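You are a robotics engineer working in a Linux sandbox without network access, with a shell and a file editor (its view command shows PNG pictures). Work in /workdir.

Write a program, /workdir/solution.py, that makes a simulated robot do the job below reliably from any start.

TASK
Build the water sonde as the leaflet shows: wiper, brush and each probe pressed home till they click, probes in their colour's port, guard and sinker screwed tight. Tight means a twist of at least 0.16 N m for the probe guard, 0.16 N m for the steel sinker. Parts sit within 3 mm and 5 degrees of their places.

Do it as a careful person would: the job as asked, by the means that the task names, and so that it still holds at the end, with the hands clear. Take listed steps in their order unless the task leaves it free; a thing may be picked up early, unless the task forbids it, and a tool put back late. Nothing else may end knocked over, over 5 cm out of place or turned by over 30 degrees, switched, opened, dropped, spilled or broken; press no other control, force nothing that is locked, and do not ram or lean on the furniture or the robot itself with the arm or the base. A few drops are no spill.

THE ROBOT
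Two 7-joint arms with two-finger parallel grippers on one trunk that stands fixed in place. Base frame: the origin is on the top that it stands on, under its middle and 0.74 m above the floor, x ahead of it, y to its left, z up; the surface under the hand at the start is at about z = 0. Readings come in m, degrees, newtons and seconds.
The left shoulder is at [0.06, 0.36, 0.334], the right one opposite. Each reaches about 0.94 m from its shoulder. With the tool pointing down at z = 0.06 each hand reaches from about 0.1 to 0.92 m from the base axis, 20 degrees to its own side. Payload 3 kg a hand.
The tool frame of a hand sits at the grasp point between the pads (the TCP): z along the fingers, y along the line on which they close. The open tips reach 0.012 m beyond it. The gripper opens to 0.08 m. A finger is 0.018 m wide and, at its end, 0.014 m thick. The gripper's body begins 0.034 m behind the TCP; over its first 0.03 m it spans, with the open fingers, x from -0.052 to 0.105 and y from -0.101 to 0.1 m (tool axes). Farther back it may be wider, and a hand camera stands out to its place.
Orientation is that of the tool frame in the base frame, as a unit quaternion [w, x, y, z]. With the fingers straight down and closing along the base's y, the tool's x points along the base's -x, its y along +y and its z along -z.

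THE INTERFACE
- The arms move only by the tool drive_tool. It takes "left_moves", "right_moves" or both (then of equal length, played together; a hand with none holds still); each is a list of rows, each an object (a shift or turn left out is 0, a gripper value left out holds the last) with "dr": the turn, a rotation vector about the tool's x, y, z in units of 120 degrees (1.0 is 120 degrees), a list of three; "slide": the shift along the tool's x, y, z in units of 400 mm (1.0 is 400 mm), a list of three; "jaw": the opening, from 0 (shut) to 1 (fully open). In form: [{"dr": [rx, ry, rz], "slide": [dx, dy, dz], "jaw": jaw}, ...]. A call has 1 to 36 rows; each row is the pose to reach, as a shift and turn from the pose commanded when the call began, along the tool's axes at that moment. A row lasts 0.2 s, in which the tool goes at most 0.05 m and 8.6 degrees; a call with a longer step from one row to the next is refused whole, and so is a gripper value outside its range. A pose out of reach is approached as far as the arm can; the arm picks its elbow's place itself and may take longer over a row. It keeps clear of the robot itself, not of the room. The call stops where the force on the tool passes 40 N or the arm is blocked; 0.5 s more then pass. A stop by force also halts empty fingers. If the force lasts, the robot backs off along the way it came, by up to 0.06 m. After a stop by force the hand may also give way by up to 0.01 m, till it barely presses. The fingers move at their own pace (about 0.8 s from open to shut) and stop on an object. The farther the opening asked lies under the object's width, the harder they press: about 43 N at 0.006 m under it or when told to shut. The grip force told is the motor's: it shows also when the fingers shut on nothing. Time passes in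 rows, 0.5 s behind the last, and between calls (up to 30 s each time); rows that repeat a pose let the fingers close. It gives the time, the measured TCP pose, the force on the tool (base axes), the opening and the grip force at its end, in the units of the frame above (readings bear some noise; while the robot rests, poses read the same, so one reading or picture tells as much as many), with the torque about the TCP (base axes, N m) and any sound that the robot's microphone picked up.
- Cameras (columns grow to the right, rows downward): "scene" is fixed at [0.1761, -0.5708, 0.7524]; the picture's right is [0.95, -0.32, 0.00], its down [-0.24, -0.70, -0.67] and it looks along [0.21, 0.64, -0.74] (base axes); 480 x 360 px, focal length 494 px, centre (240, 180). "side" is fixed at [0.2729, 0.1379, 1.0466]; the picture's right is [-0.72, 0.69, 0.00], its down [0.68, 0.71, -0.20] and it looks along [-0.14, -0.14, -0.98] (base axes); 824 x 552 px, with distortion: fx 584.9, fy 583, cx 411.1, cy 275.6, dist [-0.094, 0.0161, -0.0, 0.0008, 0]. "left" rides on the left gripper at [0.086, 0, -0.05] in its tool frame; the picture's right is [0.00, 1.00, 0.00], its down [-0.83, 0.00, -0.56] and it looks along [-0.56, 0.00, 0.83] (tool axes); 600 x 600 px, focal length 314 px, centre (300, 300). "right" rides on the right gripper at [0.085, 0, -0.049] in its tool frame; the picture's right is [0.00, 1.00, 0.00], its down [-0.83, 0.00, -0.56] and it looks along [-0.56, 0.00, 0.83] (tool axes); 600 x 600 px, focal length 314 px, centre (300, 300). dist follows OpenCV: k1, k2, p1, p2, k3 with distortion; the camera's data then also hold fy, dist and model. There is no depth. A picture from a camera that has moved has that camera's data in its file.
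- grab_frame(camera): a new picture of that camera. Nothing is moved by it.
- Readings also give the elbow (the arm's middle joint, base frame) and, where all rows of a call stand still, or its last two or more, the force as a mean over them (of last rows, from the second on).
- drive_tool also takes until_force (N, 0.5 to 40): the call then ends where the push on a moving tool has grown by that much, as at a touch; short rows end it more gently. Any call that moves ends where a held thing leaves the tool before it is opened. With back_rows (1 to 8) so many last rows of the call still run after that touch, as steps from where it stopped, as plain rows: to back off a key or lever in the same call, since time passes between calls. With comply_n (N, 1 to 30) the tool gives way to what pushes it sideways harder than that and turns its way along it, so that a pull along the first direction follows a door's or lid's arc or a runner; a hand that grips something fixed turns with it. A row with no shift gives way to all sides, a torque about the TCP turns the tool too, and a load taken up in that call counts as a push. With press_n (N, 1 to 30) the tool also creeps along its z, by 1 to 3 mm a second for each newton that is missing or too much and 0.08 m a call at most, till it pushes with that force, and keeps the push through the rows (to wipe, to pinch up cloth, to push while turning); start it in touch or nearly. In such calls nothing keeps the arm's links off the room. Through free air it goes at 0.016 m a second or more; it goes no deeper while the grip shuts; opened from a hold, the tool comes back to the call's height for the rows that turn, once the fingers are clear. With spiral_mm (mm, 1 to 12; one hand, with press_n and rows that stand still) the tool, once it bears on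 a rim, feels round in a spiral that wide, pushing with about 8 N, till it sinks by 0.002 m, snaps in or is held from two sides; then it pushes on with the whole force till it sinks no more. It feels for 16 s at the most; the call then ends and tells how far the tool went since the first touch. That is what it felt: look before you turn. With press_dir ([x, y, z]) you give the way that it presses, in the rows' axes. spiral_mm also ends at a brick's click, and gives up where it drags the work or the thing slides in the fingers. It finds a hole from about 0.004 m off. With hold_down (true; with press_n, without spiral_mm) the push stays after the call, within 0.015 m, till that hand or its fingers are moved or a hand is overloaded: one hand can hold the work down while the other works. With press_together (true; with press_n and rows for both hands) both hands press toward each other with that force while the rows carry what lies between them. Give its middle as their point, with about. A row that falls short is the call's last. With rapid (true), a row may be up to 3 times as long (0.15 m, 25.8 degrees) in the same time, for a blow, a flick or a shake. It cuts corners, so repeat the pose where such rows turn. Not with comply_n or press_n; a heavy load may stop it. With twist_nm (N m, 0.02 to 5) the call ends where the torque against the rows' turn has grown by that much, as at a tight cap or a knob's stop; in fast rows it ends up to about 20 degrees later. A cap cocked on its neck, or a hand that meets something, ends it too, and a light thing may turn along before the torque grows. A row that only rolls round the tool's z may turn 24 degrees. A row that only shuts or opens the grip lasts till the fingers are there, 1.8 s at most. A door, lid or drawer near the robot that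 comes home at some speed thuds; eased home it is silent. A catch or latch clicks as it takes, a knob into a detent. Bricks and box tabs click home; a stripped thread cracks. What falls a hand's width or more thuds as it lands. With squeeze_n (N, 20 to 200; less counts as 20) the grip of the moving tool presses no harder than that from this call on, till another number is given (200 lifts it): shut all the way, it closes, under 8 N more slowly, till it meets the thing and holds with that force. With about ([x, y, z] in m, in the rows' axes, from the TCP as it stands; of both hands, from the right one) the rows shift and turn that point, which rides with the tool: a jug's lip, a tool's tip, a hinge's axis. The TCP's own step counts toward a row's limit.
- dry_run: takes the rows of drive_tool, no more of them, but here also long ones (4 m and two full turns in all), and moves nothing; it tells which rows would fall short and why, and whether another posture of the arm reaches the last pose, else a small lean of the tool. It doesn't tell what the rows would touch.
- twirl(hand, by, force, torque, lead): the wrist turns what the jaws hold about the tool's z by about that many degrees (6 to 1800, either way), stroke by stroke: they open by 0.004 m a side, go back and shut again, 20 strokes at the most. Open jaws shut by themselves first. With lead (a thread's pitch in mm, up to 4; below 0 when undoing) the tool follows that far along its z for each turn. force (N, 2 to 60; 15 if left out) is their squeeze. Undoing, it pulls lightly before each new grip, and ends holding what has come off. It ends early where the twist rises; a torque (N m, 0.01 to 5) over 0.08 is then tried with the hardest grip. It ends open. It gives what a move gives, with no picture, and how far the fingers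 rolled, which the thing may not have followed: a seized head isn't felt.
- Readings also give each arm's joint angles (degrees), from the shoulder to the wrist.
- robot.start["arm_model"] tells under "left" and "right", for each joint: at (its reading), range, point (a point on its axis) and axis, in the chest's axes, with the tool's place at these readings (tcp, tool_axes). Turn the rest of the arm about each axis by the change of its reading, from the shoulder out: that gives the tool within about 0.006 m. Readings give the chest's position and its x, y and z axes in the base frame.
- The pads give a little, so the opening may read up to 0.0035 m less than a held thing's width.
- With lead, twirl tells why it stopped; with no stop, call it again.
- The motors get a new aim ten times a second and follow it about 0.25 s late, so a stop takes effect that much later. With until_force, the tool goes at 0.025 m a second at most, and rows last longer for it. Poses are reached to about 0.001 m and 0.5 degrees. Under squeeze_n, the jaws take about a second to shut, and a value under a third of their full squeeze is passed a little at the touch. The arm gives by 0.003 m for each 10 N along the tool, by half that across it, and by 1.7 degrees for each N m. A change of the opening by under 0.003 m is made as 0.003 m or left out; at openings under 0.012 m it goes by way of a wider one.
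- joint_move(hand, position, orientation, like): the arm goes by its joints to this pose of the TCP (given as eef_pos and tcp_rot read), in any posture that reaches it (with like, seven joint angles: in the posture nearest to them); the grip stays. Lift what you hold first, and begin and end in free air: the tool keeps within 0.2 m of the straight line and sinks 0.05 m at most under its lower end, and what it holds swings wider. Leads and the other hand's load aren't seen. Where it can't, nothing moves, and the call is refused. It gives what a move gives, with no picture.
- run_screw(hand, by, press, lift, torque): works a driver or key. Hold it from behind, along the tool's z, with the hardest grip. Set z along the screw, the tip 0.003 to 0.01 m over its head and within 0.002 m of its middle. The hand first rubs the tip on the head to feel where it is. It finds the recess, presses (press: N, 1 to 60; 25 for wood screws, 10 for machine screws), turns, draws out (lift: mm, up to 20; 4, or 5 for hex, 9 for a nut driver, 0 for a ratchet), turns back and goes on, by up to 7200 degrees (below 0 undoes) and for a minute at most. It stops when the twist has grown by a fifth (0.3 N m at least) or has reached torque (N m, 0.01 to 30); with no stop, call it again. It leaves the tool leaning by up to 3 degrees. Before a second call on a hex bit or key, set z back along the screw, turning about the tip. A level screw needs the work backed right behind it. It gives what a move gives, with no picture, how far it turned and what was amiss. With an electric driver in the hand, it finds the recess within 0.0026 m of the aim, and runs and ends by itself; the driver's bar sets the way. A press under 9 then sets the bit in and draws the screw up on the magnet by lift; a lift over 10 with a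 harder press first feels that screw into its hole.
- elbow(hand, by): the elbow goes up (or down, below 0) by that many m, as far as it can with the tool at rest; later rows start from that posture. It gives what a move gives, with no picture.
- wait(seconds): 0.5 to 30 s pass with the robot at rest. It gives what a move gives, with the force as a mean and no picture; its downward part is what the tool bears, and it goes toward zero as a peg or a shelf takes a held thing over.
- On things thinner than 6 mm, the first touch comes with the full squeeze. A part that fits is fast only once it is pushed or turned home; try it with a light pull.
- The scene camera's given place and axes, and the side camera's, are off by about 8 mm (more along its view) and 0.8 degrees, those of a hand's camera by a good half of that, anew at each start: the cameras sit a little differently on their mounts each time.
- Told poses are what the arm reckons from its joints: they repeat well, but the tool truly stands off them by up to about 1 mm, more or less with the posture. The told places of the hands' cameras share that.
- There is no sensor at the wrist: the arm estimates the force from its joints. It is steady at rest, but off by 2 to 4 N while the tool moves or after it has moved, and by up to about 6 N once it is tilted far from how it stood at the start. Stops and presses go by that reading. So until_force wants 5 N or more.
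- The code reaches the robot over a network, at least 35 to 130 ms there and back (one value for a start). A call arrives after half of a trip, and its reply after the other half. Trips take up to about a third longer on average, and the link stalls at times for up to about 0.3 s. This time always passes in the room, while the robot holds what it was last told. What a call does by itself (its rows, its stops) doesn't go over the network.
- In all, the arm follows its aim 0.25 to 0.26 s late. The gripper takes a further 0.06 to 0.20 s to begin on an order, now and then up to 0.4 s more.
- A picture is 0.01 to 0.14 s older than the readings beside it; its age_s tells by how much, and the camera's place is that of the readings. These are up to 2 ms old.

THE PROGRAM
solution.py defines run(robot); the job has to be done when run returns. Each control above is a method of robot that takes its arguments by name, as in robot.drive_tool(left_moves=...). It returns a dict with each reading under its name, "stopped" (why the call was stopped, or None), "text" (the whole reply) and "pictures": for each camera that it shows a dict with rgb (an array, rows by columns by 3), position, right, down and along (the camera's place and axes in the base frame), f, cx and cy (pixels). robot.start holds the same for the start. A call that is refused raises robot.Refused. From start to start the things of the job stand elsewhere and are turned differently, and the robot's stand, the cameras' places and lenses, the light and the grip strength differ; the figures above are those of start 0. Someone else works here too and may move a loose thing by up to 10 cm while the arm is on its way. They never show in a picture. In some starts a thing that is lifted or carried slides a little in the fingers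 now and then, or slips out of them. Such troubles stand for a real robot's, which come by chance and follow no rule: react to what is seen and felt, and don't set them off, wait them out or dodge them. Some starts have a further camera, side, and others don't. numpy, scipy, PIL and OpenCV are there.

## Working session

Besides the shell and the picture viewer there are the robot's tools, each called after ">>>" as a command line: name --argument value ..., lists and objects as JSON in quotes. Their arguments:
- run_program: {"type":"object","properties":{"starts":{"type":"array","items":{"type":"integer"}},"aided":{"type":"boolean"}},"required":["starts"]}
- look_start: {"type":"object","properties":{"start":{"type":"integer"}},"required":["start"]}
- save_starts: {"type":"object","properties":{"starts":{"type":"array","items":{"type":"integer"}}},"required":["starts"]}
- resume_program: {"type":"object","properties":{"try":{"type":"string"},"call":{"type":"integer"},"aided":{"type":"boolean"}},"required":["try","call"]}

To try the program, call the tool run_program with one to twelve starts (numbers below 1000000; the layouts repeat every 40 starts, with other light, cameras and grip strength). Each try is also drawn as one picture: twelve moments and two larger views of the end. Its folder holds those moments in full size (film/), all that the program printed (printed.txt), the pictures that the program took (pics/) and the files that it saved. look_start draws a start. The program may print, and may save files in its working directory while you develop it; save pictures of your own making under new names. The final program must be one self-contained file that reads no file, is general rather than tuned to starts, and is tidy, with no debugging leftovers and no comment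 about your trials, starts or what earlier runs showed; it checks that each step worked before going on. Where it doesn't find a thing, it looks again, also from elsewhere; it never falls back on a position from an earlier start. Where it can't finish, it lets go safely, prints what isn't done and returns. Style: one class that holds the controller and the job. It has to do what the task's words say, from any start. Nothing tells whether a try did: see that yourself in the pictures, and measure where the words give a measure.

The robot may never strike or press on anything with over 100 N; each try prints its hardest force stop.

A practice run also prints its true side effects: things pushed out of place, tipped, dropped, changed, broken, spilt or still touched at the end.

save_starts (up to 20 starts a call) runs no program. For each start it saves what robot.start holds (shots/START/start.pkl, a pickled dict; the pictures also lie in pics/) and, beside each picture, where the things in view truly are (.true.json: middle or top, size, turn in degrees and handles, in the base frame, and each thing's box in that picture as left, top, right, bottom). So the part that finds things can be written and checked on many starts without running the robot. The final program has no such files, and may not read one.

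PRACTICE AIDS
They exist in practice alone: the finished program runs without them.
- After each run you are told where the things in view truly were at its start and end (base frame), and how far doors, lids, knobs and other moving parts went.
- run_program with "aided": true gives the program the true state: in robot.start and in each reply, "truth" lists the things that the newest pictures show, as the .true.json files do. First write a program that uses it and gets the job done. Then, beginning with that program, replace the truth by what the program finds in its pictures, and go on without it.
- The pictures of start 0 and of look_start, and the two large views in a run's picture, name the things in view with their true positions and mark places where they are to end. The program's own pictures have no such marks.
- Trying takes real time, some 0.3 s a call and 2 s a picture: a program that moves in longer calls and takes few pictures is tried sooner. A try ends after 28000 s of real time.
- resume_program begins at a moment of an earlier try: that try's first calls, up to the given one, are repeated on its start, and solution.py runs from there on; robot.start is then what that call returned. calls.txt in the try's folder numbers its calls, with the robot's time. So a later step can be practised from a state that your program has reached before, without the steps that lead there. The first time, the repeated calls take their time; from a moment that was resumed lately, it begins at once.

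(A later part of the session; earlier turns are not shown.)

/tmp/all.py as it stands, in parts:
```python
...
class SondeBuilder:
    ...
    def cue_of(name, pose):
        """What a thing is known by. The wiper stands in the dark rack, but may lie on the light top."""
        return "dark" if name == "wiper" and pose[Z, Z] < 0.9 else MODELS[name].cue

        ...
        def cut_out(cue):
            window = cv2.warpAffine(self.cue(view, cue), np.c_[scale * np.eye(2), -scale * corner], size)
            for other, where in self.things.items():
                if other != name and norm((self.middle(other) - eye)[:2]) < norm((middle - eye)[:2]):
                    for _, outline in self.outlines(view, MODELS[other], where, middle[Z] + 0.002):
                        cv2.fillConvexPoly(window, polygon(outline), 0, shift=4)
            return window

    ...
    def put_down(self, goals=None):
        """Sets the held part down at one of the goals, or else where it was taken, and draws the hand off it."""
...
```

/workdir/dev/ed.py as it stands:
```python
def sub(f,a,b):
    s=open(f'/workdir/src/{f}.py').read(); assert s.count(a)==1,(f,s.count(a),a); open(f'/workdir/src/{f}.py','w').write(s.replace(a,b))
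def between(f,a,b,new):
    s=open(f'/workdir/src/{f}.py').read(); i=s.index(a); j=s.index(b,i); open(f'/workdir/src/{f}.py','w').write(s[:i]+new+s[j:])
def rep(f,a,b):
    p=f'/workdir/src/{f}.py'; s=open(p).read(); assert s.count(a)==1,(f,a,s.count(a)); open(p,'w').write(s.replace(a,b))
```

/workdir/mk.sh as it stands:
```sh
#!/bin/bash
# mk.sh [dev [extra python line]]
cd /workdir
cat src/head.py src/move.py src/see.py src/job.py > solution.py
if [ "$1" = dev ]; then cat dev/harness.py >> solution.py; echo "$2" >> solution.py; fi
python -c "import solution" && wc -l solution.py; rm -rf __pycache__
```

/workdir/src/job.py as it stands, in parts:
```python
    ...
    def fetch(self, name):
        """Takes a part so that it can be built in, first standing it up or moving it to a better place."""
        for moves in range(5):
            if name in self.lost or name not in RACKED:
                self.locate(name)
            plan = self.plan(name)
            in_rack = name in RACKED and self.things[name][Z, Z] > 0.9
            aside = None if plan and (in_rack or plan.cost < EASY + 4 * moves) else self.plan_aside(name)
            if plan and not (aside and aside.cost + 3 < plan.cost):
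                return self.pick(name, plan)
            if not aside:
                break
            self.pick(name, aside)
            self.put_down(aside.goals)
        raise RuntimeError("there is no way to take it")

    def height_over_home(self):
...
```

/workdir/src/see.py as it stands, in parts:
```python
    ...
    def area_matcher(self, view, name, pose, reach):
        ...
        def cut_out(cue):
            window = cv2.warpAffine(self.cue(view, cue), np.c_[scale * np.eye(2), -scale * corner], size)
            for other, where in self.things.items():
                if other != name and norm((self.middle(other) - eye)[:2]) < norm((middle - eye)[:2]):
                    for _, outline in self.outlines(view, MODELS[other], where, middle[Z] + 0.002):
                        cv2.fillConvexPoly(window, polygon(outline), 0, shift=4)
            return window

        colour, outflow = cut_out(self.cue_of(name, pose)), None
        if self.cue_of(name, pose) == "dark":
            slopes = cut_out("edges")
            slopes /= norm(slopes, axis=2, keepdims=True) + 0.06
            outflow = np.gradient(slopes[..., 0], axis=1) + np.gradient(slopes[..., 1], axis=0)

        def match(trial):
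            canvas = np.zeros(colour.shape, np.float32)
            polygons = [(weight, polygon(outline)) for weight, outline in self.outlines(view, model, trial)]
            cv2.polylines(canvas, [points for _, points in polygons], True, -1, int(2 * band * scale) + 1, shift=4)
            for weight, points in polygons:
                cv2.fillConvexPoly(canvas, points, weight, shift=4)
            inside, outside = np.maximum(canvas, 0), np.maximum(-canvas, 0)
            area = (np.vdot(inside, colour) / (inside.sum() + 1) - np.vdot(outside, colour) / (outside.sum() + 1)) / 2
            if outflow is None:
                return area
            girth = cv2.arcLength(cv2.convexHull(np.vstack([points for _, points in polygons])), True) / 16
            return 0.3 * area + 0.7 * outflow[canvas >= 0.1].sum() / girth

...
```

View /tmp/a.png

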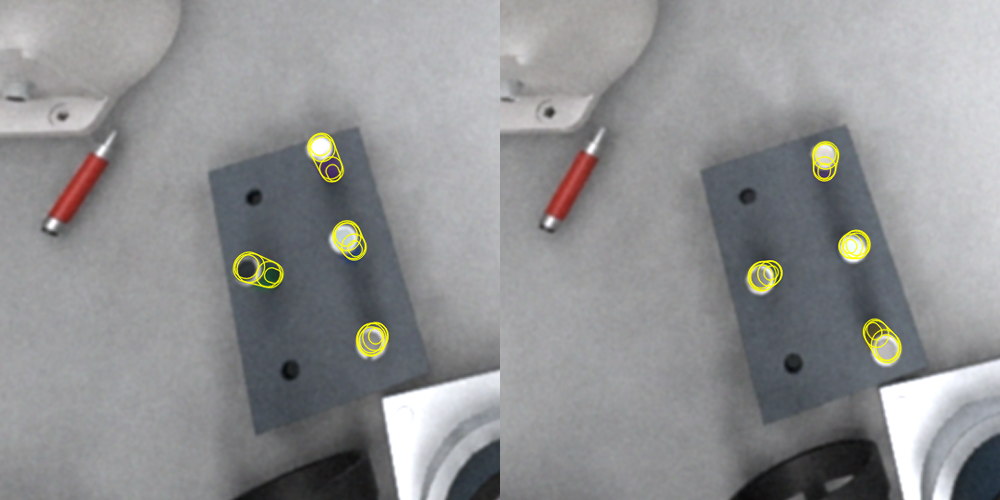

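```bash
cd /workdir && cat > /tmp/e.py <<'EOF'
from ed import *
rep('see','''            area = (np.vdot(inside, colour) / (inside.sum() + 1) - np.vdot(outside, colour) / (outside.sum() + 1)) / 2
''','''            inside, outside = inside / (inside.sum() + 1), outside / (outside.sum() + 1)
            area = min(np.vdot(inside - outside, colour) / 2, 4 * np.vdot(inside, shown))
''')
rep('see','''        colour, outflow = cut_out(self.cue_of(name, pose)), None
''','''        colour, outflow = cut_out(self.cue_of(name, pose)), None
        shown = np.maximum(colour, 0)
''')
rep('job','''            self.put_down(aside.goals)
        raise''','''            self.put_down(aside.goals)
        self.lost.add(name)
        raise''')
EOF
/tmp/py /tmp/e.py; timeout 500 /tmp/py sv.py 033; ./mk.sh
```

```text
033_start112  wi0.8 re0.4 ye1.3 gr1.0 bl1.2 pu0.8 br2.1 gu1.7 si1.4
033_start113  wi1.4 re1.6 ye0.5 gr1.2 bl0.9 pu2.1 br1.2 gu1.5 si1.0
033_start114  wi1.8 re0.9 ye0.9 gr0.6 bl2.3 pu1.7 br1.4 gu1.2 si0.9
033_start115  wi0.2 re0.9 ye0.3 gr1.0 bl1.0 pu1.0 br1.7 gu1.2 si1.8
033_start116  wi1.2 re0.7 ye0.5 gr0.5 bl0.4 pu1.8 br0.6 gu1.2 si1.5
033_start117  wi1.6 re0.7 ye1.4 gr0.7 bl1.2 pu1.7 br2.4 gu1.7 si2.6
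033_start118  wi1.4 re0.8 ye1.5 gr1.2 bl0.9 pu1.2 br0.5 gu1.5 si0.7
033_start119  wi0.9 re1.1 ye0.9 gr0.2 bl2.0 pu0.6 br0.5 gu1.1 si2.4
033_start122  wi2.3 re2.2 ye1.2 gr1.5 bl1.7 pu1.9 br1.1 gu2.4 si1.1
033_start127 {'yellow probe', 'wiper'} wi-1.0 re1.0 ye-1.0 gr0.9 bl0.2 pu0.6 br0.3 gu1.3 si0.3
033_start129  wi1.4 re1.4 ye1.4 gr1.6 bl1.5 pu1.2 br1.5 gu1.7 si2.2
033_start134  wi1.7 re1.2 ye2.1 gr1.4 bl1.7 pu1.6 br1.9 gu9.4 si2.0
1357 solution.py
```

>>> run_program --starts '[200,201,203,204,205,206,208,209,210,211,212,213]'

```text
start 200: the program ran to its end; ended at 1006 s after 569 calls; force stops 2, the hardest at 42 N; side effects: none; picture: runs/037_start200/film.png
truly, at the start (base frame, m): wiper motor middle [0.17, 0.113, 0.052], turned -76.0 degrees; acidity probe middle [0.206, 0.174, 0.047], turned -76.0 degrees; conductivity probe middle [0.146, 0.211, 0.047], turned -76.0 degrees; oxygen probe middle [0.218, 0.125, 0.047], turned -76.0 degrees; turbidity probe middle [0.158, 0.162, 0.047], turned -76.0 degrees; nitrate probe middle [0.195, 0.222, 0.047], turned -76.0 degrees; wiper brush middle [0.186, -0.161, 0.008], turned 125.0 degrees; probe guard middle [0.354, -0.145, 0.043], turned -6.0 degrees; steel sinker middle [0.207, -0.021, 0.011], turned 79.0 degrees; leaflet middle [0.585, -0.033, 0.133], turned -85.0 degrees; bleed knob middle [0.39, 0.46, 0.01], turned -90.0 degrees; vacuum gauge middle [0.4, 0.55, 0.017], turned -90.0 degrees; extraction cartridge middle [0.295, 0.441, 0.047], turned -90.0 degrees; extraction cartridge middle [0.295, 0.487, 0.047], turned -90.0 degrees; extraction cartridge middle [0.295, 0.533, 0.047], turned -90.0 degrees
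truly, at the end (base frame, m): wiper motor middle [0.29, 0.001, 0.135], turned 114.0 degrees; acidity probe middle [0.261, 0.0, 0.13], turned -33.0 degrees; conductivity probe middle [0.281, -0.028, 0.13], turned -158.0 degrees; oxygen probe middle [0.313, -0.017, 0.13], turned -7.0 degrees; turbidity probe middle [0.313, 0.017, 0.13], turned 155.0 degrees; nitrate probe middle [0.281, 0.027, 0.13], turned -130.0 degrees; wiper brush middle [0.291, 0.001, 0.176], turned -90.0 degrees; probe guard middle [0.29, 0.0, 0.161], turned 59.0 degrees; steel sinker middle [0.29, 0.0, 0.225], turned -85.0 degrees
Trouble with the wiper: it slipped out of the fingers
Trouble with the wiper: it slipped out of the fingers
Trouble with the wiper: it did not click home
Trouble with the wiper: it slipped out of the fingers
Trouble with the wiper: it did not click home
Trouble with the blue probe: it slipped out of the fingers
The sonde is built.

start 201: the program ran to its end; ended at 591 s after 335 calls; force stops 0; side effects: none; picture: runs/037_start201/film.png
truly, at the start (base frame, m): wiper motor middle [0.193, 0.086, 0.052], turned -60.0 degrees; acidity probe middle [0.211, 0.154, 0.047], turned -60.0 degrees; conductivity probe middle [0.143, 0.173, 0.047], turned -60.0 degrees; oxygen probe middle [0.236, 0.111, 0.047], turned -60.0 degrees; turbidity probe middle [0.168, 0.13, 0.047], turned -60.0 degrees; nitrate probe middle [0.187, 0.198, 0.047], turned -60.0 degrees; wiper brush middle [0.132, -0.22, 0.008], turned -68.0 degrees; probe guard middle [0.45, -0.244, 0.043], turned -127.0 degrees; steel sinker middle [0.248, -0.133, 0.011], turned 33.0 degrees; leaflet middle [0.51, 0.127, 0.133], turned -86.0 degrees; extraction cartridge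 middle [0.295, 0.441, 0.047], turned -90.0 degrees; bleed knob middle [0.39, 0.46, 0.01], turned -90.0 degrees; extraction cartridge middle [0.295, 0.487, 0.047], turned -90.0 degrees; probe block middle [0.19, 0.142, 0.011], turned -60.0 degrees; flow valve middle [0.245, 0.441, 0.025], turned -90.0 degrees
truly, at the end (base frame, m): wiper motor middle [0.29, 0.0, 0.135], turned -78.0 degrees; acidity probe middle [0.261, 0.0, 0.13], turned 165.0 degrees; conductivity probe middle [0.281, -0.027, 0.13], turned -150.0 degrees; oxygen probe middle [0.313, -0.017, 0.13], turned -54.0 degrees; turbidity probe middle [0.314, 0.018, 0.13], turned 137.0 degrees; nitrate probe middle [0.281, 0.027, 0.13], turned -69.0 degrees; wiper brush middle [0.29, -0.001, 0.176], turned -90.0 degrees; probe guard middle [0.29, 0.0, 0.161], turned -68.0 degrees; steel sinker middle [0.29, 0.0, 0.225], turned -158.0 degrees; leaflet middle [0.51, 0.127, 0.133], turned -86.0 degrees
The sonde is built.

start 203: the program ran to its end; ended at 646 s after 359 calls; force stops 0; side effects: none; picture: runs/037_start203/film.png
truly, at the start (base frame, m): wiper motor middle [0.285, 0.105, 0.052], turned -56.0 degrees; acidity probe middle [0.298, 0.174, 0.047], turned -56.0 degrees; conductivity probe middle [0.229, 0.187, 0.047], turned -56.0 degrees; oxygen probe middle [0.327, 0.133, 0.047], turned -56.0 degrees; turbidity probe middle [0.257, 0.146, 0.047], turned -56.0 degrees; nitrate probe middle [0.27, 0.216, 0.047], turned -56.0 degrees; wiper brush middle [0.411, -0.022, 0.008], turned 171.0 degrees; probe guard middle [0.31, -0.117, 0.043], turned 71.0 degrees; steel sinker middle [0.418, -0.256, 0.011], turned -75.0 degrees; leaflet middle [0.605,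 -0.03, 0.133], turned -88.0 degrees; bleed knob middle [0.39, 0.46, 0.01], turned -90.0 degrees; extraction cartridge middle [0.295, 0.441, 0.047], turned -90.0 degrees; extraction cartridge middle [0.295, 0.487, 0.047], turned -90.0 degrees; probe block middle [0.278, 0.16, 0.011], turned -56.0 degrees; vacuum gauge middle [0.4, 0.55, 0.017], turned -90.0 degrees; flow valve middle [0.245, 0.441, 0.025], turned -90.0 degrees
truly, at the end (base frame, m): wiper motor middle [0.29, 0.0, 0.135], turned 17.0 degrees; acidity probe middle [0.261, 0.0, 0.13], turned 171.0 degrees; conductivity probe middle [0.281, -0.028, 0.13], turned -145.0 degrees; oxygen probe middle [0.313, -0.017, 0.13], turned 163.0 degrees; turbidity probe middle [0.313, 0.017, 0.13], turned -55.0 degrees; nitrate probe middle [0.281, 0.027, 0.13], turned -146.0 degrees; wiper brush middle [0.291, 0.001, 0.176], turned 90.0 degrees; probe guard middle [0.29, 0.0, 0.161], turned 148.0 degrees; steel sinker middle [0.29, 0.0, 0.225], turned -173.0 degrees; leaflet middle [0.604, 0.74, 0.133], turned -90.0 degrees
Trouble with the green probe: it slipped out of the fingers
The sonde is built.

start 204: the program ran to its end; ended at 455 s after 273 calls; force stops 0; side effects: sn brush is still touched; picture: runs/037_start204/film.png
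truly, at the start (base frame, m): wiper motor middle [0.265, 0.188, 0.052], turned -87.0 degrees; acidity probe middle [0.312, 0.24, 0.047], turned -87.0 degrees; conductivity probe middle [0.26, 0.288, 0.047], turned -87.0 degrees; oxygen probe middle [0.315, 0.19, 0.047], turned -87.0 degrees; turbidity probe middle [0.263, 0.238, 0.047], turned -87.0 degrees; nitrate probe middle [0.31, 0.29, 0.047], turned -87.0 degrees; wiper brush middle [0.292, -0.291, 0.008], turned 155.0 degrees; probe guard middle [0.185, -0.171, 0.043], turned 20.0 degrees; steel sinker middle [0.376, -0.227, 0.011], turned 84.0 degrees; leaflet middle [0.511, 0.036, 0.133], turned -97.0 degrees; bleed knob middle [0.39, 0.46, 0.01], turned -90.0 degrees; probe block middle [0.287, 0.239, 0.011], turned -87.0 degrees; extraction cartridge middle [0.295, 0.441, 0.047], turned -90.0 degrees
truly, at the end (base frame, m): wiper motor middle [0.29, 0.0, 0.135], turned -168.0 degrees; acidity probe middle [0.261, 0.0, 0.13], turned -15.0 degrees; conductivity probe middle [0.281, -0.028, 0.13], turned -148.0 degrees; oxygen probe middle [0.314, -0.017, 0.13], turned -32.0 degrees; turbidity probe middle [0.313, 0.017, 0.13], turned 130.0 degrees; nitrate probe middle [0.281, 0.028, 0.13], turned 21.0 degrees; wiper brush middle [0.258, 0.009, 0.438], turned 90.0 degrees; probe guard middle [0.185, -0.171, 0.043], turned 20.0 degrees; steel sinker middle [0.376, -0.227, 0.011], turned 84.0 degrees; leaflet middle [0.511, 0.036, 0.133], turned -97.0 degrees
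Trouble with the brush: it is not where it was
Trouble with the brush: it slipped out of the fingers
Trouble with the brush: a pose is out of reach
Trouble with the brush: a pose is out of reach
Trouble with the brush: a pose is out of reach
Trouble with the brush: a pose is out of reach
Trouble with the brush: a pose is out of reach
Trouble with the brush: a pose is out of reach
Trouble with the brush: a pose is out of reach
Trouble with the brush: a pose is out of reach
Stopped (brush: a pose is out of reach). Not built in: brush, guard, sinker
Trouble in withdrawing: a pose is out of reach

start 205: the program ran to its end; ended at 650 s after 389 calls; force stops 0; side effects: none; picture: runs/037_start205/film.png
truly, at the start (base frame, m): wiper motor middle [0.22, 0.108, 0.052], turned -72.0 degrees; acidity probe middle [0.252, 0.171, 0.047], turned -72.0 degrees; conductivity probe middle [0.189, 0.204, 0.047], turned -72.0 degrees; oxygen probe middle [0.267, 0.123, 0.047], turned -72.0 degrees; turbidity probe middle [0.205, 0.156, 0.047], turned -72.0 degrees; nitrate probe middle [0.237, 0.219, 0.047], turned -72.0 degrees; wiper brush middle [0.385, 0.193, 0.008], turned 69.0 degrees; probe guard middle [0.239, -0.182, 0.043], turned -26.0 degrees; steel sinker middle [0.419, -0.259, 0.011], turned 99.0 degrees; leaflet middle [0.552, 0.097, 0.133], turned -85.0 degrees; bleed knob middle [0.39, 0.46, 0.01], turned -90.0 degrees; extraction cartridge middle [0.295, 0.441, 0.047], turned -90.0 degrees; extraction cartridge middle [0.295, 0.487, 0.047], turned -90.0 degrees; vacuum gauge middle [0.4, 0.55, 0.017], turned -90.0 degrees; extraction cartridge middle [0.295, 0.533, 0.047], turned -90.0 degrees; flow valve middle [0.245, 0.441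, 0.025], turned -90.0 degrees
truly, at the end (base frame, m): wiper motor middle [0.29, 0.0, 0.135], turned 172.0 degrees; acidity probe middle [0.261, 0.0, 0.13], turned -18.0 degrees; conductivity probe middle [0.281, -0.027, 0.13], turned -145.0 degrees; oxygen probe middle [0.314, -0.017, 0.13], turned 117.0 degrees; turbidity probe middle [0.313, 0.017, 0.13], turned 141.0 degrees; nitrate probe middle [0.281, 0.027, 0.13], turned 30.0 degrees; wiper brush middle [0.291, 0.0, 0.176], turned 90.0 degrees; probe guard middle [0.29, 0.0, 0.161], turned -7.0 degrees; steel sinker middle [0.29, 0.0, 0.225], turned 37.0 degrees; leaflet middle [0.604, 0.74, 0.133], turned -90.0 degrees
Trouble with the red probe: it slipped out of the fingers
Trouble with the green probe: it slipped out of the fingers
The sonde is built.

start 206: the program ran to its end; ended at 646 s after 352 calls; force stops 0; side effects: none; picture: runs/037_start206/film.png
truly, at the start (base frame, m): wiper motor middle [0.259, 0.1, 0.052], turned -110.0 degrees; acidity probe middle [0.323, 0.13, 0.047], turned -110.0 degrees; conductivity probe middle [0.293, 0.194, 0.047], turned -110.0 degrees; oxygen probe middle [0.306, 0.083, 0.047], turned -110.0 degrees; turbidity probe middle [0.276, 0.147, 0.047], turned -110.0 degrees; nitrate probe middle [0.34, 0.177, 0.047], turned -110.0 degrees; wiper brush middle [0.323, -0.185, 0.008], turned 162.0 degrees; probe guard middle [0.223, -0.332, 0.043], turned -3.0 degrees; steel sinker middle [0.135, -0.025, 0.011], turned 33.0 degrees; leaflet middle [0.527, 0.017, 0.133], turned -99.0 degrees; bleed knob middle [0.34, 0.41, 0.01], turned -90.0 degrees; probe block middle [0.3, 0.138, 0.011], turned -110.0 degrees; extraction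 cartridge middle [0.245, 0.391, 0.047], turned -90.0 degrees; vacuum gauge middle [0.35, 0.5, 0.017], turned -90.0 degrees; extraction cartridge middle [0.245, 0.437, 0.047], turned -90.0 degrees; extraction cartridge middle [0.245, 0.483, 0.047], turned -90.0 degrees
truly, at the end (base frame, m): wiper motor middle [0.24, -0.05, 0.135], turned 104.0 degrees; acidity probe middle [0.211, -0.05, 0.13], turned 159.0 degrees; conductivity probe middle [0.231, -0.078, 0.13], turned -155.0 degrees; oxygen probe middle [0.264, -0.067, 0.13], turned 159.0 degrees; turbidity probe middle [0.264, -0.033, 0.13], turned 131.0 degrees; nitrate probe middle [0.231, -0.023, 0.13], turned 0.0 degrees; wiper brush middle [0.24, -0.05, 0.176], turned -90.0 degrees; probe guard middle [0.24, -0.05, 0.161], turned -121.0 degrees; steel sinker middle [0.24, -0.05, 0.225], turned 41.0 degrees
Trouble with the guard: the fingers missed it
The sonde is built.

start 208: the program ran to its end; ended at 661 s after 379 calls; force stops 1, the hardest at 40 N; side effects: none; picture: runs/037_start208/film.png
truly, at the start (base frame, m): wiper motor middle [0.199, 0.227, 0.052], turned -120.0 degrees; acidity probe middle [0.268, 0.245, 0.047], turned -120.0 degrees; conductivity probe middle [0.249, 0.314, 0.047], turned -120.0 degrees; oxygen probe middle [0.243, 0.202, 0.047], turned -120.0 degrees; turbidity probe middle [0.224, 0.27, 0.047], turned -120.0 degrees; nitrate probe middle [0.292, 0.289, 0.047], turned -120.0 degrees; wiper brush middle [0.327, -0.224, 0.008], turned -29.0 degrees; probe guard middle [0.144, -0.006, 0.043], turned -147.0 degrees; steel sinker middle [0.493, -0.222, 0.011], turned -131.0 degrees; extraction cartridge middle [0.295, 0.441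, 0.047], turned -90.0 degrees; bleed knob middle [0.39, 0.46, 0.01], turned -90.0 degrees; leaflet middle [0.541, 0.048, 0.133], turned -88.0 degrees; extraction cartridge middle [0.295, 0.487, 0.047], turned -90.0 degrees; probe block middle [0.246, 0.258, 0.011], turned -120.0 degrees; vacuum gauge middle [0.4, 0.55, 0.017], turned -90.0 degrees; flow valve middle [0.245, 0.441, 0.025], turned -90.0 degrees
truly, at the end (base frame, m): wiper motor middle [0.29, 0.0, 0.135], turned -92.0 degrees; acidity probe middle [0.261, 0.0, 0.13], turned 160.0 degrees; conductivity probe middle [0.281, -0.028, 0.13], turned -161.0 degrees; oxygen probe middle [0.313, -0.017, 0.13], turned 159.0 degrees; turbidity probe middle [0.314, 0.017, 0.13], turned -38.0 degrees; nitrate probe middle [0.281, 0.027, 0.13], turned -16.0 degrees; wiper brush middle [0.291, -0.001, 0.176], turned -90.0 degrees; probe guard middle [0.29, 0.0, 0.161], turned 10.0 degrees; steel sinker middle [0.29, 0.0, 0.225], turned -2.0 degrees; leaflet middle [0.604, 0.74, 0.133], turned -90.0 degrees; leaflet middle [0.541, 0.048, 0.133], turned -88.0 degrees
Trouble with the guard: the fingers missed it
The sonde is built.

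start 209: the program ran to its end; ended at 589 s after 340 calls; force stops 0; side effects: none; picture: runs/037_start209/film.png
truly, at the start (base frame, m): wiper motor middle [0.269, -0.404, 0.052], turned -74.0 degrees; acidity probe middle [0.303, -0.342, 0.047], turned -74.0 degrees; conductivity probe middle [0.241, -0.308, 0.047], turned -74.0 degrees; oxygen probe middle [0.317, -0.39, 0.047], turned -74.0 degrees; turbidity probe middle [0.255, -0.356, 0.047], turned -74.0 degrees; nitrate probe middle [0.289, -0.294, 0.047], turned -74.0 degrees; wiper brush middle [0.383, -0.382, 0.008], turned -70.0 degrees; probe guard middle [0.403, -0.688, 0.043], turned -82.0 degrees; steel sinker middle [0.248, -0.694, 0.011], turned 115.0 degrees; vacuum gauge middle [0.4, 0.0, 0.017], turned -90.0 degrees; bleed knob middle [0.39, -0.09, 0.01], turned -90.0 degrees; extraction cartridge middle [0.295, -0.063, 0.047], turned -90.0 degrees; extraction cartridge middle [0.295, -0.109, 0.047], turned -90.0 degrees; extraction cartridge middle [0.295, -0.017, 0.047], turned -90.0 degrees; leaflet middle [0.604, -0.55, 0.133], turned -90.0 degrees; extraction cartridge middle [0.295, 0.029, 0.047], turned -90.0 degrees
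truly, at the end (base frame, m): wiper motor middle [0.29, -0.55, 0.135], turned -100.0 degrees; acidity probe middle [0.261, -0.55, 0.13], turned -92.0 degrees; conductivity probe middle [0.281, -0.578, 0.13], turned 161.0 degrees; oxygen probe middle [0.314, -0.567, 0.13], turned -72.0 degrees; turbidity probe middle [0.314, -0.532, 0.13], turned -47.0 degrees; nitrate probe middle [0.281, -0.522, 0.13], turned 151.0 degrees; wiper brush middle [0.291, -0.55, 0.176], turned -90.0 degrees; probe guard middle [0.29, -0.55, 0.161], turned -140.0 degrees; steel sinker middle [0.29, -0.55, 0.225], turned -175.0 degrees; amber vial middle [0.345, 0.609, 0.042], turned -90.0 degrees; amber vial middle [0.345, 0.563, 0.042], turned -90.0 degrees
Trouble with the brush: the fingers missed it
The sonde is built.

start 210: the program ran to its end; ended at 565 s after 333 calls; force stops 0; side effects: none; picture: runs/037_start210/film.png
truly, at the start (base frame, m): wiper motor middle [0.177, 0.249, 0.052], turned -120.0 degrees; acidity probe middle [0.245, 0.268, 0.047], turned -120.0 degrees; conductivity probe middle [0.226, 0.336, 0.047], turned -120.0 degrees; oxygen probe middle [0.22, 0.224, 0.047], turned -120.0 degrees; turbidity probe middle [0.201, 0.292, 0.047], turned -120.0 degrees; nitrate probe middle [0.27, 0.311, 0.047], turned -120.0 degrees; wiper brush middle [0.48, -0.291, 0.008], turned -146.0 degrees; probe guard middle [0.318, -0.115, 0.043], turned 161.0 degrees; steel sinker middle [0.193, -0.217, 0.011], turned 64.0 degrees; leaflet middle [0.483, 0.201, 0.133], turned -80.0 degrees; probe block middle [0.223, 0.28, 0.011], turned -120.0 degrees; extraction cartridge middle [0.295, 0.541, 0.047], turned -90.0 degrees; bleed knob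 middle [0.39, 0.56, 0.01], turned -90.0 degrees; extraction cartridge middle [0.295, 0.587, 0.047], turned -90.0 degrees
truly, at the end (base frame, m): wiper motor middle [0.29, 0.1, 0.135], turned 163.0 degrees; acidity probe middle [0.261, 0.1, 0.13], turned -56.0 degrees; conductivity probe middle [0.281, 0.072, 0.13], turned 128.0 degrees; oxygen probe middle [0.313, 0.083, 0.13], turned 129.0 degrees; turbidity probe middle [0.314, 0.118, 0.13], turned -38.0 degrees; nitrate probe middle [0.281, 0.128, 0.13], turned -126.0 degrees; wiper brush middle [0.29, 0.101, 0.176], turned 90.0 degrees; probe guard middle [0.29, 0.1, 0.161], turned 83.0 degrees; steel sinker middle [0.29, 0.1, 0.225], turned 109.0 degrees; leaflet middle [0.483, 0.201, 0.133], turned -80.0 degrees
The sonde is built.

start 211: the program ran to its end; ended at 738 s after 398 calls; force stops 0; side effects: none; picture: runs/037_start211/film.png
truly, at the start (base frame, m): wiper motor middle [0.335, 0.214, 0.052], turned -114.0 degrees; acidity probe middle [0.401, 0.239, 0.047], turned -114.0 degrees; conductivity probe middle [0.375, 0.305, 0.047], turned -114.0 degrees; oxygen probe middle [0.38, 0.193, 0.047], turned -114.0 degrees; turbidity probe middle [0.355, 0.259, 0.047], turned -114.0 degrees; nitrate probe middle [0.421, 0.285, 0.047], turned -114.0 degrees; wiper brush middle [0.44, 0.07, 0.008], turned -120.0 degrees; probe guard middle [0.216, -0.178, 0.043], turned 156.0 degrees; steel sinker middle [0.483, -0.193, 0.011], turned -15.0 degrees; leaflet middle [0.586, 0.112, 0.133], turned -87.0 degrees; extraction cartridge middle [0.295, 0.441, 0.047], turned -90.0 degrees; bleed knob middle [0.39, 0.46, 0.01], turned -90.0 degrees; extraction cartridge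 middle [0.295, 0.487, 0.047], turned -90.0 degrees; probe block middle [0.378, 0.249, 0.011], turned -114.0 degrees; vacuum gauge middle [0.4, 0.55, 0.017], turned -90.0 degrees; extraction cartridge middle [0.295, 0.533, 0.047], turned -90.0 degrees
truly, at the end (base frame, m): wiper motor middle [0.29, 0.0, 0.135], turned -77.0 degrees; acidity probe middle [0.261, 0.0, 0.13], turned -4.0 degrees; conductivity probe middle [0.281, -0.028, 0.13], turned -147.0 degrees; oxygen probe middle [0.314, -0.017, 0.13], turned -27.0 degrees; turbidity probe middle [0.313, 0.017, 0.13], turned -52.0 degrees; nitrate probe middle [0.257, -0.085, 0.012], turned -7.0 degrees; wiper brush middle [0.44, 0.07, 0.008], turned -120.0 degrees; probe guard middle [0.216, -0.178, 0.043], turned 156.0 degrees; steel sinker middle [0.483, -0.193, 0.011], turned -15.0 degrees
Trouble with the purple probe: it slipped out of the fingers
Trouble with the purple probe: it slipped out of the fingers
Trouble with the purple probe: there is no way to take it
Trouble with the purple probe: there is no way to take it
Trouble with the purple probe: there is no way to take it
Trouble with the purple probe: there is no way to take it
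Trouble with the purple probe: there is no way to take it
Trouble with the purple probe: there is no way to take it
Trouble with the purple probe: there is no way to take it
Trouble with the purple probe: there is no way to take it
Stopped (purple probe: there is no way to take it). Not built in: purple probe, brush, guard, sinker

start 212: the program ran to its end; ended at 337 s after 238 calls; force stops 1, the hardest at 41 N; side effects: none; picture: runs/037_start212/film.png
truly, at the start (base frame, m): wiper motor middle [0.233, 0.211, 0.052], turned -92.0 degrees; acidity probe middle [0.284, 0.259, 0.047], turned -92.0 degrees; conductivity probe middle [0.236, 0.311, 0.047], turned -92.0 degrees; oxygen probe middle [0.283, 0.209, 0.047], turned -92.0 degrees; turbidity probe middle [0.234, 0.261, 0.047], turned -92.0 degrees; nitrate probe middle [0.286, 0.309, 0.047], turned -92.0 degrees; wiper brush middle [0.381, -0.021, 0.008], turned 0.0 degrees; probe guard middle [0.367, -0.187, 0.043], turned 121.0 degrees; steel sinker middle [0.215, -0.268, 0.011], turned -81.0 degrees; leaflet middle [0.562, 0.137, 0.133], turned -81.0 degrees; bleed knob middle [0.39, 0.56, 0.01], turned -90.0 degrees; extraction cartridge middle [0.295, 0.541, 0.047], turned -90.0 degrees; vacuum gauge middle [0.4, 0.65, 0.017], turned -90.0 degrees; extraction cartridge middle [0.295, 0.587, 0.047], turned -90.0 degrees; extraction cartridge middle [0.295, 0.633, 0.047], turned -90.0 degrees; flow valve middle [0.245, 0.541, 0.025], turned -90.0 degrees
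truly, at the end (base frame, m): wiper motor middle [0.29, 0.1, 0.135], turned -47.0 degrees; acidity probe middle [0.284, 0.259, 0.047], turned -92.0 degrees; conductivity probe middle [0.153, 0.41, 0.007], turned -153.0 degrees; oxygen probe middle [0.283, 0.209, 0.047], turned -92.0 degrees; turbidity probe middle [0.234, 0.261, 0.047], turned -92.0 degrees; nitrate probe middle [0.286, 0.309, 0.047], turned -92.0 degrees; wiper brush middle [0.381, -0.021, 0.008], turned 0.0 degrees; probe guard middle [0.367, -0.187, 0.043], turned 121.0 degrees; steel sinker middle [0.215, -0.268, 0.011], turned -81.0 degrees; extraction cartridge middle [0.295, 0.679, 0.047], turned -90.0 degrees; extraction cartridge middle [0.295, 0.633, 0.047], turned -90.0 degrees; probe block middle [0.259, 0.26, 0.011], turned -92.0 degrees; vacuum gauge middle [0.4, 0.65, 0.017], turned -90.0 degrees; extraction cartridge middle [0.295, 0.587, 0.047], turned -90.0 degrees
Trouble with the red probe: it did not click home
Trouble with the red probe: there is no way to take it
Trouble with the red probe: there is no way to take it
Trouble with the red probe: there is no way to take it
Trouble with the red probe: there is no way to take it
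Trouble with the red probe: there is no way to take it
Trouble with the red probe: there is no way to take it
Trouble with the red probe: there is no way to take it
Trouble with the red probe: there is no way to take it
Trouble with the red probe: there is no way to take it
Stopped (red probe: there is no way to take it). Not built in: red probe, yellow probe, green probe, blue probe, purple probe, brush, guard, sinker

start 213: the program ran to its end; ended at 648 s after 354 calls; force stops 0; side effects: none; picture: runs/037_start213/film.png
truly, at the start (base frame, m): wiper motor middle [0.151, 0.118, 0.052], turned -118.0 degrees; acidity probe middle [0.219, 0.138, 0.047], turned -118.0 degrees; conductivity probe middle [0.198, 0.206, 0.047], turned -118.0 degrees; oxygen probe middle [0.195, 0.094, 0.047], turned -118.0 degrees; turbidity probe middle [0.175, 0.162, 0.047], turned -118.0 degrees; nitrate probe middle [0.242, 0.182, 0.047], turned -118.0 degrees; wiper brush middle [0.372, -0.103, 0.008], turned 94.0 degrees; probe guard middle [0.171, -0.215, 0.043], turned -23.0 degrees; steel sinker middle [0.198, -0.026, 0.011], turned 47.0 degrees; leaflet middle [0.556, -0.123, 0.133], turned -105.0 degrees; bleed knob middle [0.39, 0.46, 0.01], turned -90.0 degrees; vacuum gauge middle [0.4, 0.55, 0.017], turned -90.0 degrees; extraction cartridge middle [0.295, 0.441, 0.047], turned -90.0 degrees; extraction cartridge middle [0.295, 0.487, 0.047], turned -90.0 degrees; extraction cartridge middle [0.295, 0.533, 0.047], turned -90.0 degrees; extraction cartridge middle [0.295, 0.579, 0.047], turned -90.0 degrees
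truly, at the end (base frame, m): wiper motor middle [0.29, 0.0, 0.135], turned -162.0 degrees; acidity probe middle [0.261, 0.0, 0.13], turned 171.0 degrees; conductivity probe middle [0.281, -0.028, 0.13], turned -153.0 degrees; oxygen probe middle [0.313, -0.017, 0.13], turned -52.0 degrees; turbidity probe middle [0.313, 0.016, 0.13], turned 145.0 degrees; nitrate probe middle [0.281, 0.028, 0.13], turned -11.0 degrees; wiper brush middle [0.29, 0.0, 0.176], turned 90.0 degrees; probe guard middle [0.29, 0.0, 0.161], turned -67.0 degrees; steel sinker middle [0.29, 0.0, 0.225], turned -156.0 degrees; leaflet middle [0.604, 0.74, 0.133], turned -90.0 degrees
The sonde is built.
```

```bash
cd /workdir && ls runs/037_start212 runs/037_start212/film; sed -n 60,125p runs/037_start212/calls.txt | cut -c1-150 | paste - - | cut -c1-220
```

```text
runs/037_start212:
calls.txt
film
film.png
pics
printed.txt
solution.py

runs/037_start212/film:
00_0s.png
01_18s.png
02_46s.png
03_65s.png
04_92s.png
05_118s.png
06_141s.png
07_176s.png
08_206s.png
09_247s.png
10_303s.png
11_337s.png
60 95.6 s drive_tool	61 96.6 s drive_tool
62 97.4 s dry_run	63 100.4 s drive_tool
64 100.5 s grab_frame	65 102.2 s drive_tool
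66 103.9 s drive_tool	67 106.1 s drive_tool
68 107.9 s drive_tool	69 108.9 s drive_tool
70 110.1 s drive_tool	71 114.5 s dry_run
72 117.5 s drive_tool	73 117.7 s grab_frame
74 119.5 s drive_tool	75 121.7 s drive_tool
76 122.9 s drive_tool	77 123.9 s drive_tool
78 124.4 s dry_run	79 127.3 s drive_tool
80 127.5 s grab_frame	81 129.1 s drive_tool
82 133.5 s drive_tool	83 135.0 s drive_tool
84 136.4 s drive_tool	85 137.4 s drive_tool
86 138.5 s drive_tool	87 139.9 s drive_tool
88 140.9 s drive_tool	89 142.0 s drive_tool
90 143.4 s drive_tool	91 144.4 s drive_tool
92 145.5 s drive_tool	93 146.9 s drive_tool
94 147.9 s drive_tool	95 149.0 s drive_tool
96 150.4 s drive_tool	97 151.4 s drive_tool
98 152.5 s drive_tool	99 153.9 s drive_tool
100 154.9 s drive_tool	101 155.9 s drive_tool
102 157.3 s drive_tool	103 158.3 s drive_tool
104 159.3 s drive_tool	105 160.7 s drive_tool
106 161.7 s drive_tool	107 162.8 s drive_tool
108 164.2 s drive_tool	109 165.2 s drive_tool
110 166.3 s drive_tool	111 167.7 s drive_tool
112 168.6 s drive_tool	113 169.8 s drive_tool
114 171.2 s drive_tool	115 172.2 s drive_tool
116 173.2 s drive_tool	117 174.6 s drive_tool
118 175.6 s drive_tool	119 176.7 s drive_tool
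120 178.1 s drive_tool	121 179.1 s drive_tool
122 180.2 s drive_tool	123 181.6 s drive_tool
124 182.6 s drive_tool	125 183.8 s drive_tool
```

View /workdir/runs/037_start212/film.png

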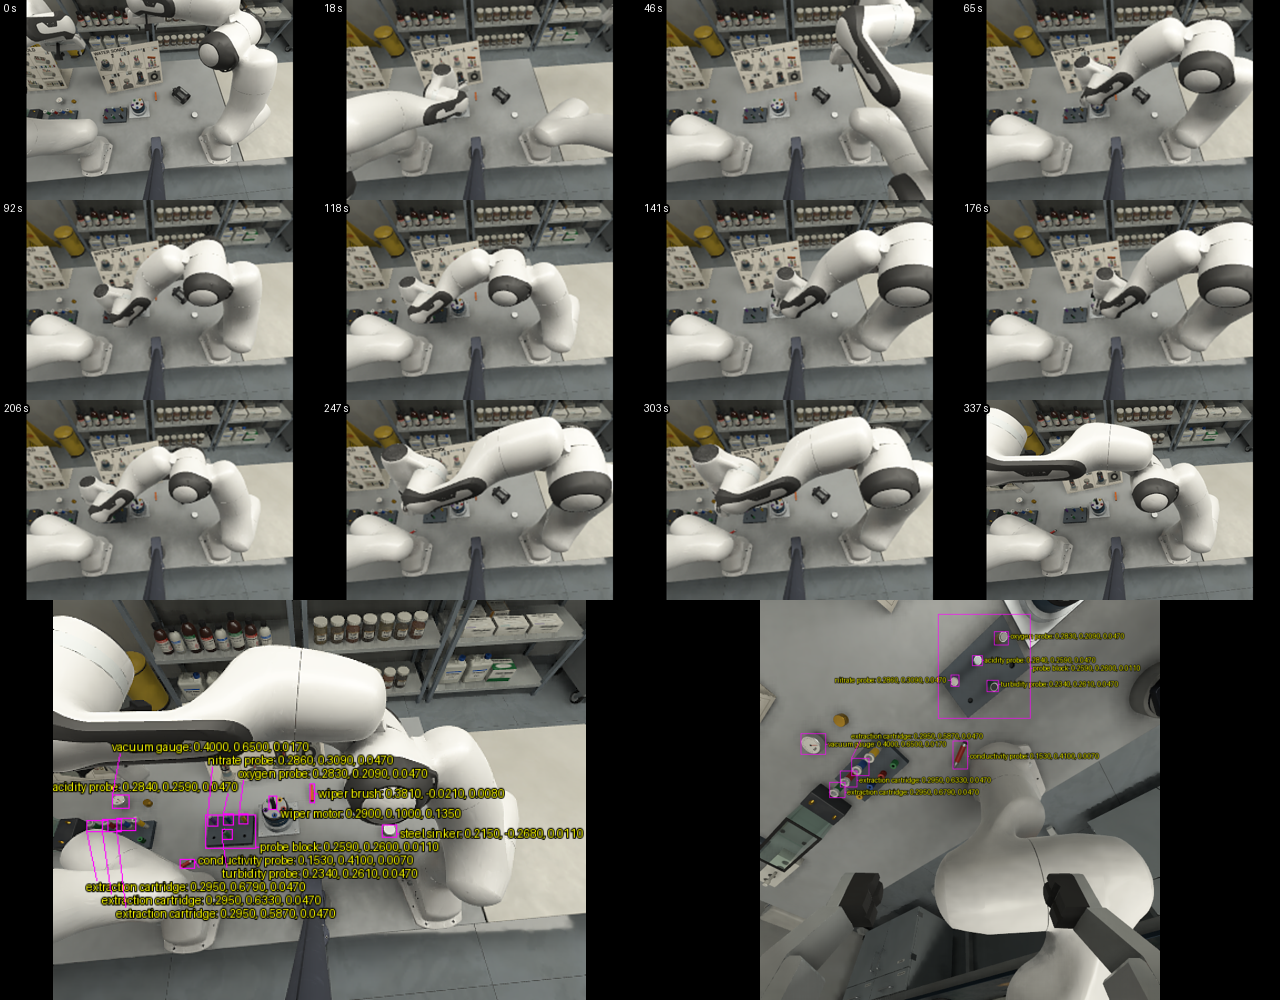

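```bash
cd /workdir && ./mk.sh dev
```

```text
1446 solution.py
```

>>> run_program --starts '[200,204,211,212]' --aided true

```text
start 200: the program ran to its end; ended at 696 s after 378 calls; force stops 0; side effects: none; picture: runs/038_start200/film.png
truly, at the start (base frame, m): wiper motor middle [0.17, 0.113, 0.052], turned -76.0 degrees; acidity probe middle [0.206, 0.174, 0.047], turned -76.0 degrees; conductivity probe middle [0.146, 0.211, 0.047], turned -76.0 degrees; oxygen probe middle [0.218, 0.125, 0.047], turned -76.0 degrees; turbidity probe middle [0.158, 0.162, 0.047], turned -76.0 degrees; nitrate probe middle [0.195, 0.222, 0.047], turned -76.0 degrees; wiper brush middle [0.186, -0.161, 0.008], turned 125.0 degrees; probe guard middle [0.354, -0.145, 0.043], turned -6.0 degrees; steel sinker middle [0.207, -0.021, 0.011], turned 79.0 degrees; leaflet middle [0.585, -0.033, 0.133], turned -85.0 degrees; bleed knob middle [0.39, 0.46, 0.01], turned -90.0 degrees; vacuum gauge middle [0.4, 0.55, 0.017], turned -90.0 degrees; extraction cartridge middle [0.295, 0.441, 0.047], turned -90.0 degrees; extraction cartridge middle [0.295, 0.487, 0.047], turned -90.0 degrees; extraction cartridge middle [0.295, 0.533, 0.047], turned -90.0 degrees
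truly, at the end (base frame, m): wiper motor middle [0.29, 0.0, 0.135], turned -95.0 degrees; acidity probe middle [0.261, 0.0, 0.13], turned -13.0 degrees; conductivity probe middle [0.281, -0.028, 0.13], turned -158.0 degrees; oxygen probe middle [0.314, -0.017, 0.13], turned 173.0 degrees; turbidity probe middle [0.313, 0.017, 0.13], turned -25.0 degrees; nitrate probe middle [0.281, 0.027, 0.13], turned -106.0 degrees; wiper brush middle [0.29, 0.001, 0.176], turned -90.0 degrees; probe guard middle [0.29, 0.0, 0.161], turned 73.0 degrees; steel sinker middle [0.29, 0.0, 0.225], turned 9.0 degrees; leaflet middle [0.604, 0.74, 0.133], turned -90.0 degrees
Trouble with the sinker: a pose is out of reach
Trouble with the sinker: it is not where it was
The sonde is built.
time 696.4

start 204: the program ran to its end; ended at 535 s after 317 calls; force stops 0; side effects: none; picture: runs/038_start204/film.png
truly, at the start (base frame, m): wiper motor middle [0.265, 0.188, 0.052], turned -87.0 degrees; acidity probe middle [0.312, 0.24, 0.047], turned -87.0 degrees; conductivity probe middle [0.26, 0.288, 0.047], turned -87.0 degrees; oxygen probe middle [0.315, 0.19, 0.047], turned -87.0 degrees; turbidity probe middle [0.263, 0.238, 0.047], turned -87.0 degrees; nitrate probe middle [0.31, 0.29, 0.047], turned -87.0 degrees; wiper brush middle [0.292, -0.291, 0.008], turned 155.0 degrees; probe guard middle [0.185, -0.171, 0.043], turned 20.0 degrees; steel sinker middle [0.376, -0.227, 0.011], turned 84.0 degrees; leaflet middle [0.511, 0.036, 0.133], turned -97.0 degrees; bleed knob middle [0.39, 0.46, 0.01], turned -90.0 degrees; probe block middle [0.287, 0.239, 0.011], turned -87.0 degrees; extraction cartridge middle [0.295, 0.441, 0.047],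 turned -90.0 degrees
truly, at the end (base frame, m): wiper motor middle [0.291, 0.0, 0.135], turned -33.0 degrees; acidity probe middle [0.261, 0.0, 0.13], turned -15.0 degrees; conductivity probe middle [0.281, -0.028, 0.13], turned -150.0 degrees; oxygen probe middle [0.313, -0.017, 0.13], turned 148.0 degrees; turbidity probe middle [0.313, 0.017, 0.13], turned 130.0 degrees; nitrate probe middle [0.281, 0.027, 0.13], turned -113.0 degrees; wiper brush middle [0.377, -0.18, 0.008], turned -54.0 degrees; probe guard middle [0.185, -0.171, 0.043], turned 20.0 degrees; steel sinker middle [0.376, -0.227, 0.011], turned 84.0 degrees; leaflet middle [0.604, 0.74, 0.133], turned -90.0 degrees
Trouble with the brush: it is not where it was
Trouble with the brush: there is no way to take it
Trouble with the brush: there is no way to take it
Trouble with the brush: there is no way to take it
Trouble with the brush: there is no way to take it
Trouble with the brush: there is no way to take it
Trouble with the brush: there is no way to take it
Trouble with the brush: there is no way to take it
Trouble with the brush: it slipped out of the fingers
Trouble with the brush: there is no way to take it
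Stopped (brush: there is no way to take it). Not built in: brush, guard, sinker
time 535.1

start 211: the program ran to its end; ended at 663 s after 384 calls; force stops 1, the hardest at 40 N; side effects: none; picture: runs/038_start211/film.png
truly, at the start (base frame, m): wiper motor middle [0.335, 0.214, 0.052], turned -114.0 degrees; acidity probe middle [0.401, 0.239, 0.047], turned -114.0 degrees; conductivity probe middle [0.375, 0.305, 0.047], turned -114.0 degrees; oxygen probe middle [0.38, 0.193, 0.047], turned -114.0 degrees; turbidity probe middle [0.355, 0.259, 0.047], turned -114.0 degrees; nitrate probe middle [0.421, 0.285, 0.047], turned -114.0 degrees; wiper brush middle [0.44, 0.07, 0.008], turned -120.0 degrees; probe guard middle [0.216, -0.178, 0.043], turned 156.0 degrees; steel sinker middle [0.483, -0.193, 0.011], turned -15.0 degrees; leaflet middle [0.586, 0.112, 0.133], turned -87.0 degrees; extraction cartridge middle [0.295, 0.441, 0.047], turned -90.0 degrees; bleed knob middle [0.39, 0.46, 0.01], turned -90.0 degrees; extraction cartridge middle [0.295, 0.487, 0.047], turned -90.0 degrees; probe block middle [0.378, 0.249, 0.011], turned -114.0 degrees; vacuum gauge middle [0.4, 0.55, 0.017], turned -90.0 degrees; extraction cartridge middle [0.295, 0.533, 0.047], turned -90.0 degrees
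truly, at the end (base frame, m): wiper motor middle [0.292, 0.0, 0.135], turned 124.0 degrees; acidity probe middle [0.261, 0.0, 0.13], turned 167.0 degrees; conductivity probe middle [0.283, -0.027, 0.13], turned -147.0 degrees; oxygen probe middle [0.314, -0.017, 0.13], turned -27.0 degrees; turbidity probe middle [0.314, 0.017, 0.13], turned -53.0 degrees; nitrate probe middle [0.281, 0.027, 0.13], turned -5.0 degrees; wiper brush middle [0.294, 0.0, 0.176], turned -88.0 degrees; probe guard middle [0.29, 0.0, 0.161], turned 114.0 degrees; steel sinker middle [0.29, 0.0, 0.225], turned -81.0 degrees
Trouble with the guard: the fingers missed it
Trouble with the guard: it slipped out of the fingers
The sonde is built.
time 662.7

start 212: the program ran to its end; ended at 587 s after 333 calls; force stops 0; side effects: none; picture: runs/038_start212/film.png
truly, at the start (base frame, m): wiper motor middle [0.233, 0.211, 0.052], turned -92.0 degrees; acidity probe middle [0.284, 0.259, 0.047], turned -92.0 degrees; conductivity probe middle [0.236, 0.311, 0.047], turned -92.0 degrees; oxygen probe middle [0.283, 0.209, 0.047], turned -92.0 degrees; turbidity probe middle [0.234, 0.261, 0.047], turned -92.0 degrees; nitrate probe middle [0.286, 0.309, 0.047], turned -92.0 degrees; wiper brush middle [0.381, -0.021, 0.008], turned 0.0 degrees; probe guard middle [0.367, -0.187, 0.043], turned 121.0 degrees; steel sinker middle [0.215, -0.268, 0.011], turned -81.0 degrees; leaflet middle [0.562, 0.137, 0.133], turned -81.0 degrees; bleed knob middle [0.39, 0.56, 0.01], turned -90.0 degrees; extraction cartridge middle [0.295, 0.541, 0.047], turned -90.0 degrees; vacuum gauge middle [0.4, 0.65, 0.017], turned -90.0 degrees; extraction cartridge middle [0.295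, 0.587, 0.047], turned -90.0 degrees; extraction cartridge middle [0.295, 0.633, 0.047], turned -90.0 degrees; flow valve middle [0.245, 0.541, 0.025], turned -90.0 degrees
truly, at the end (base frame, m): wiper motor middle [0.29, 0.099, 0.135], turned -120.0 degrees; acidity probe middle [0.261, 0.1, 0.13], turned -4.0 degrees; conductivity probe middle [0.28, 0.071, 0.13], turned -157.0 degrees; oxygen probe middle [0.312, 0.083, 0.13], turned -22.0 degrees; turbidity probe middle [0.314, 0.118, 0.13], turned -39.0 degrees; nitrate probe middle [0.281, 0.128, 0.13], turned 1.0 degrees; wiper brush middle [0.29, 0.099, 0.176], turned -90.0 degrees; probe guard middle [0.29, 0.1, 0.161], turned -58.0 degrees; steel sinker middle [0.29, 0.1, 0.225], turned -127.0 degrees
The sonde is built.
time 586.9
```

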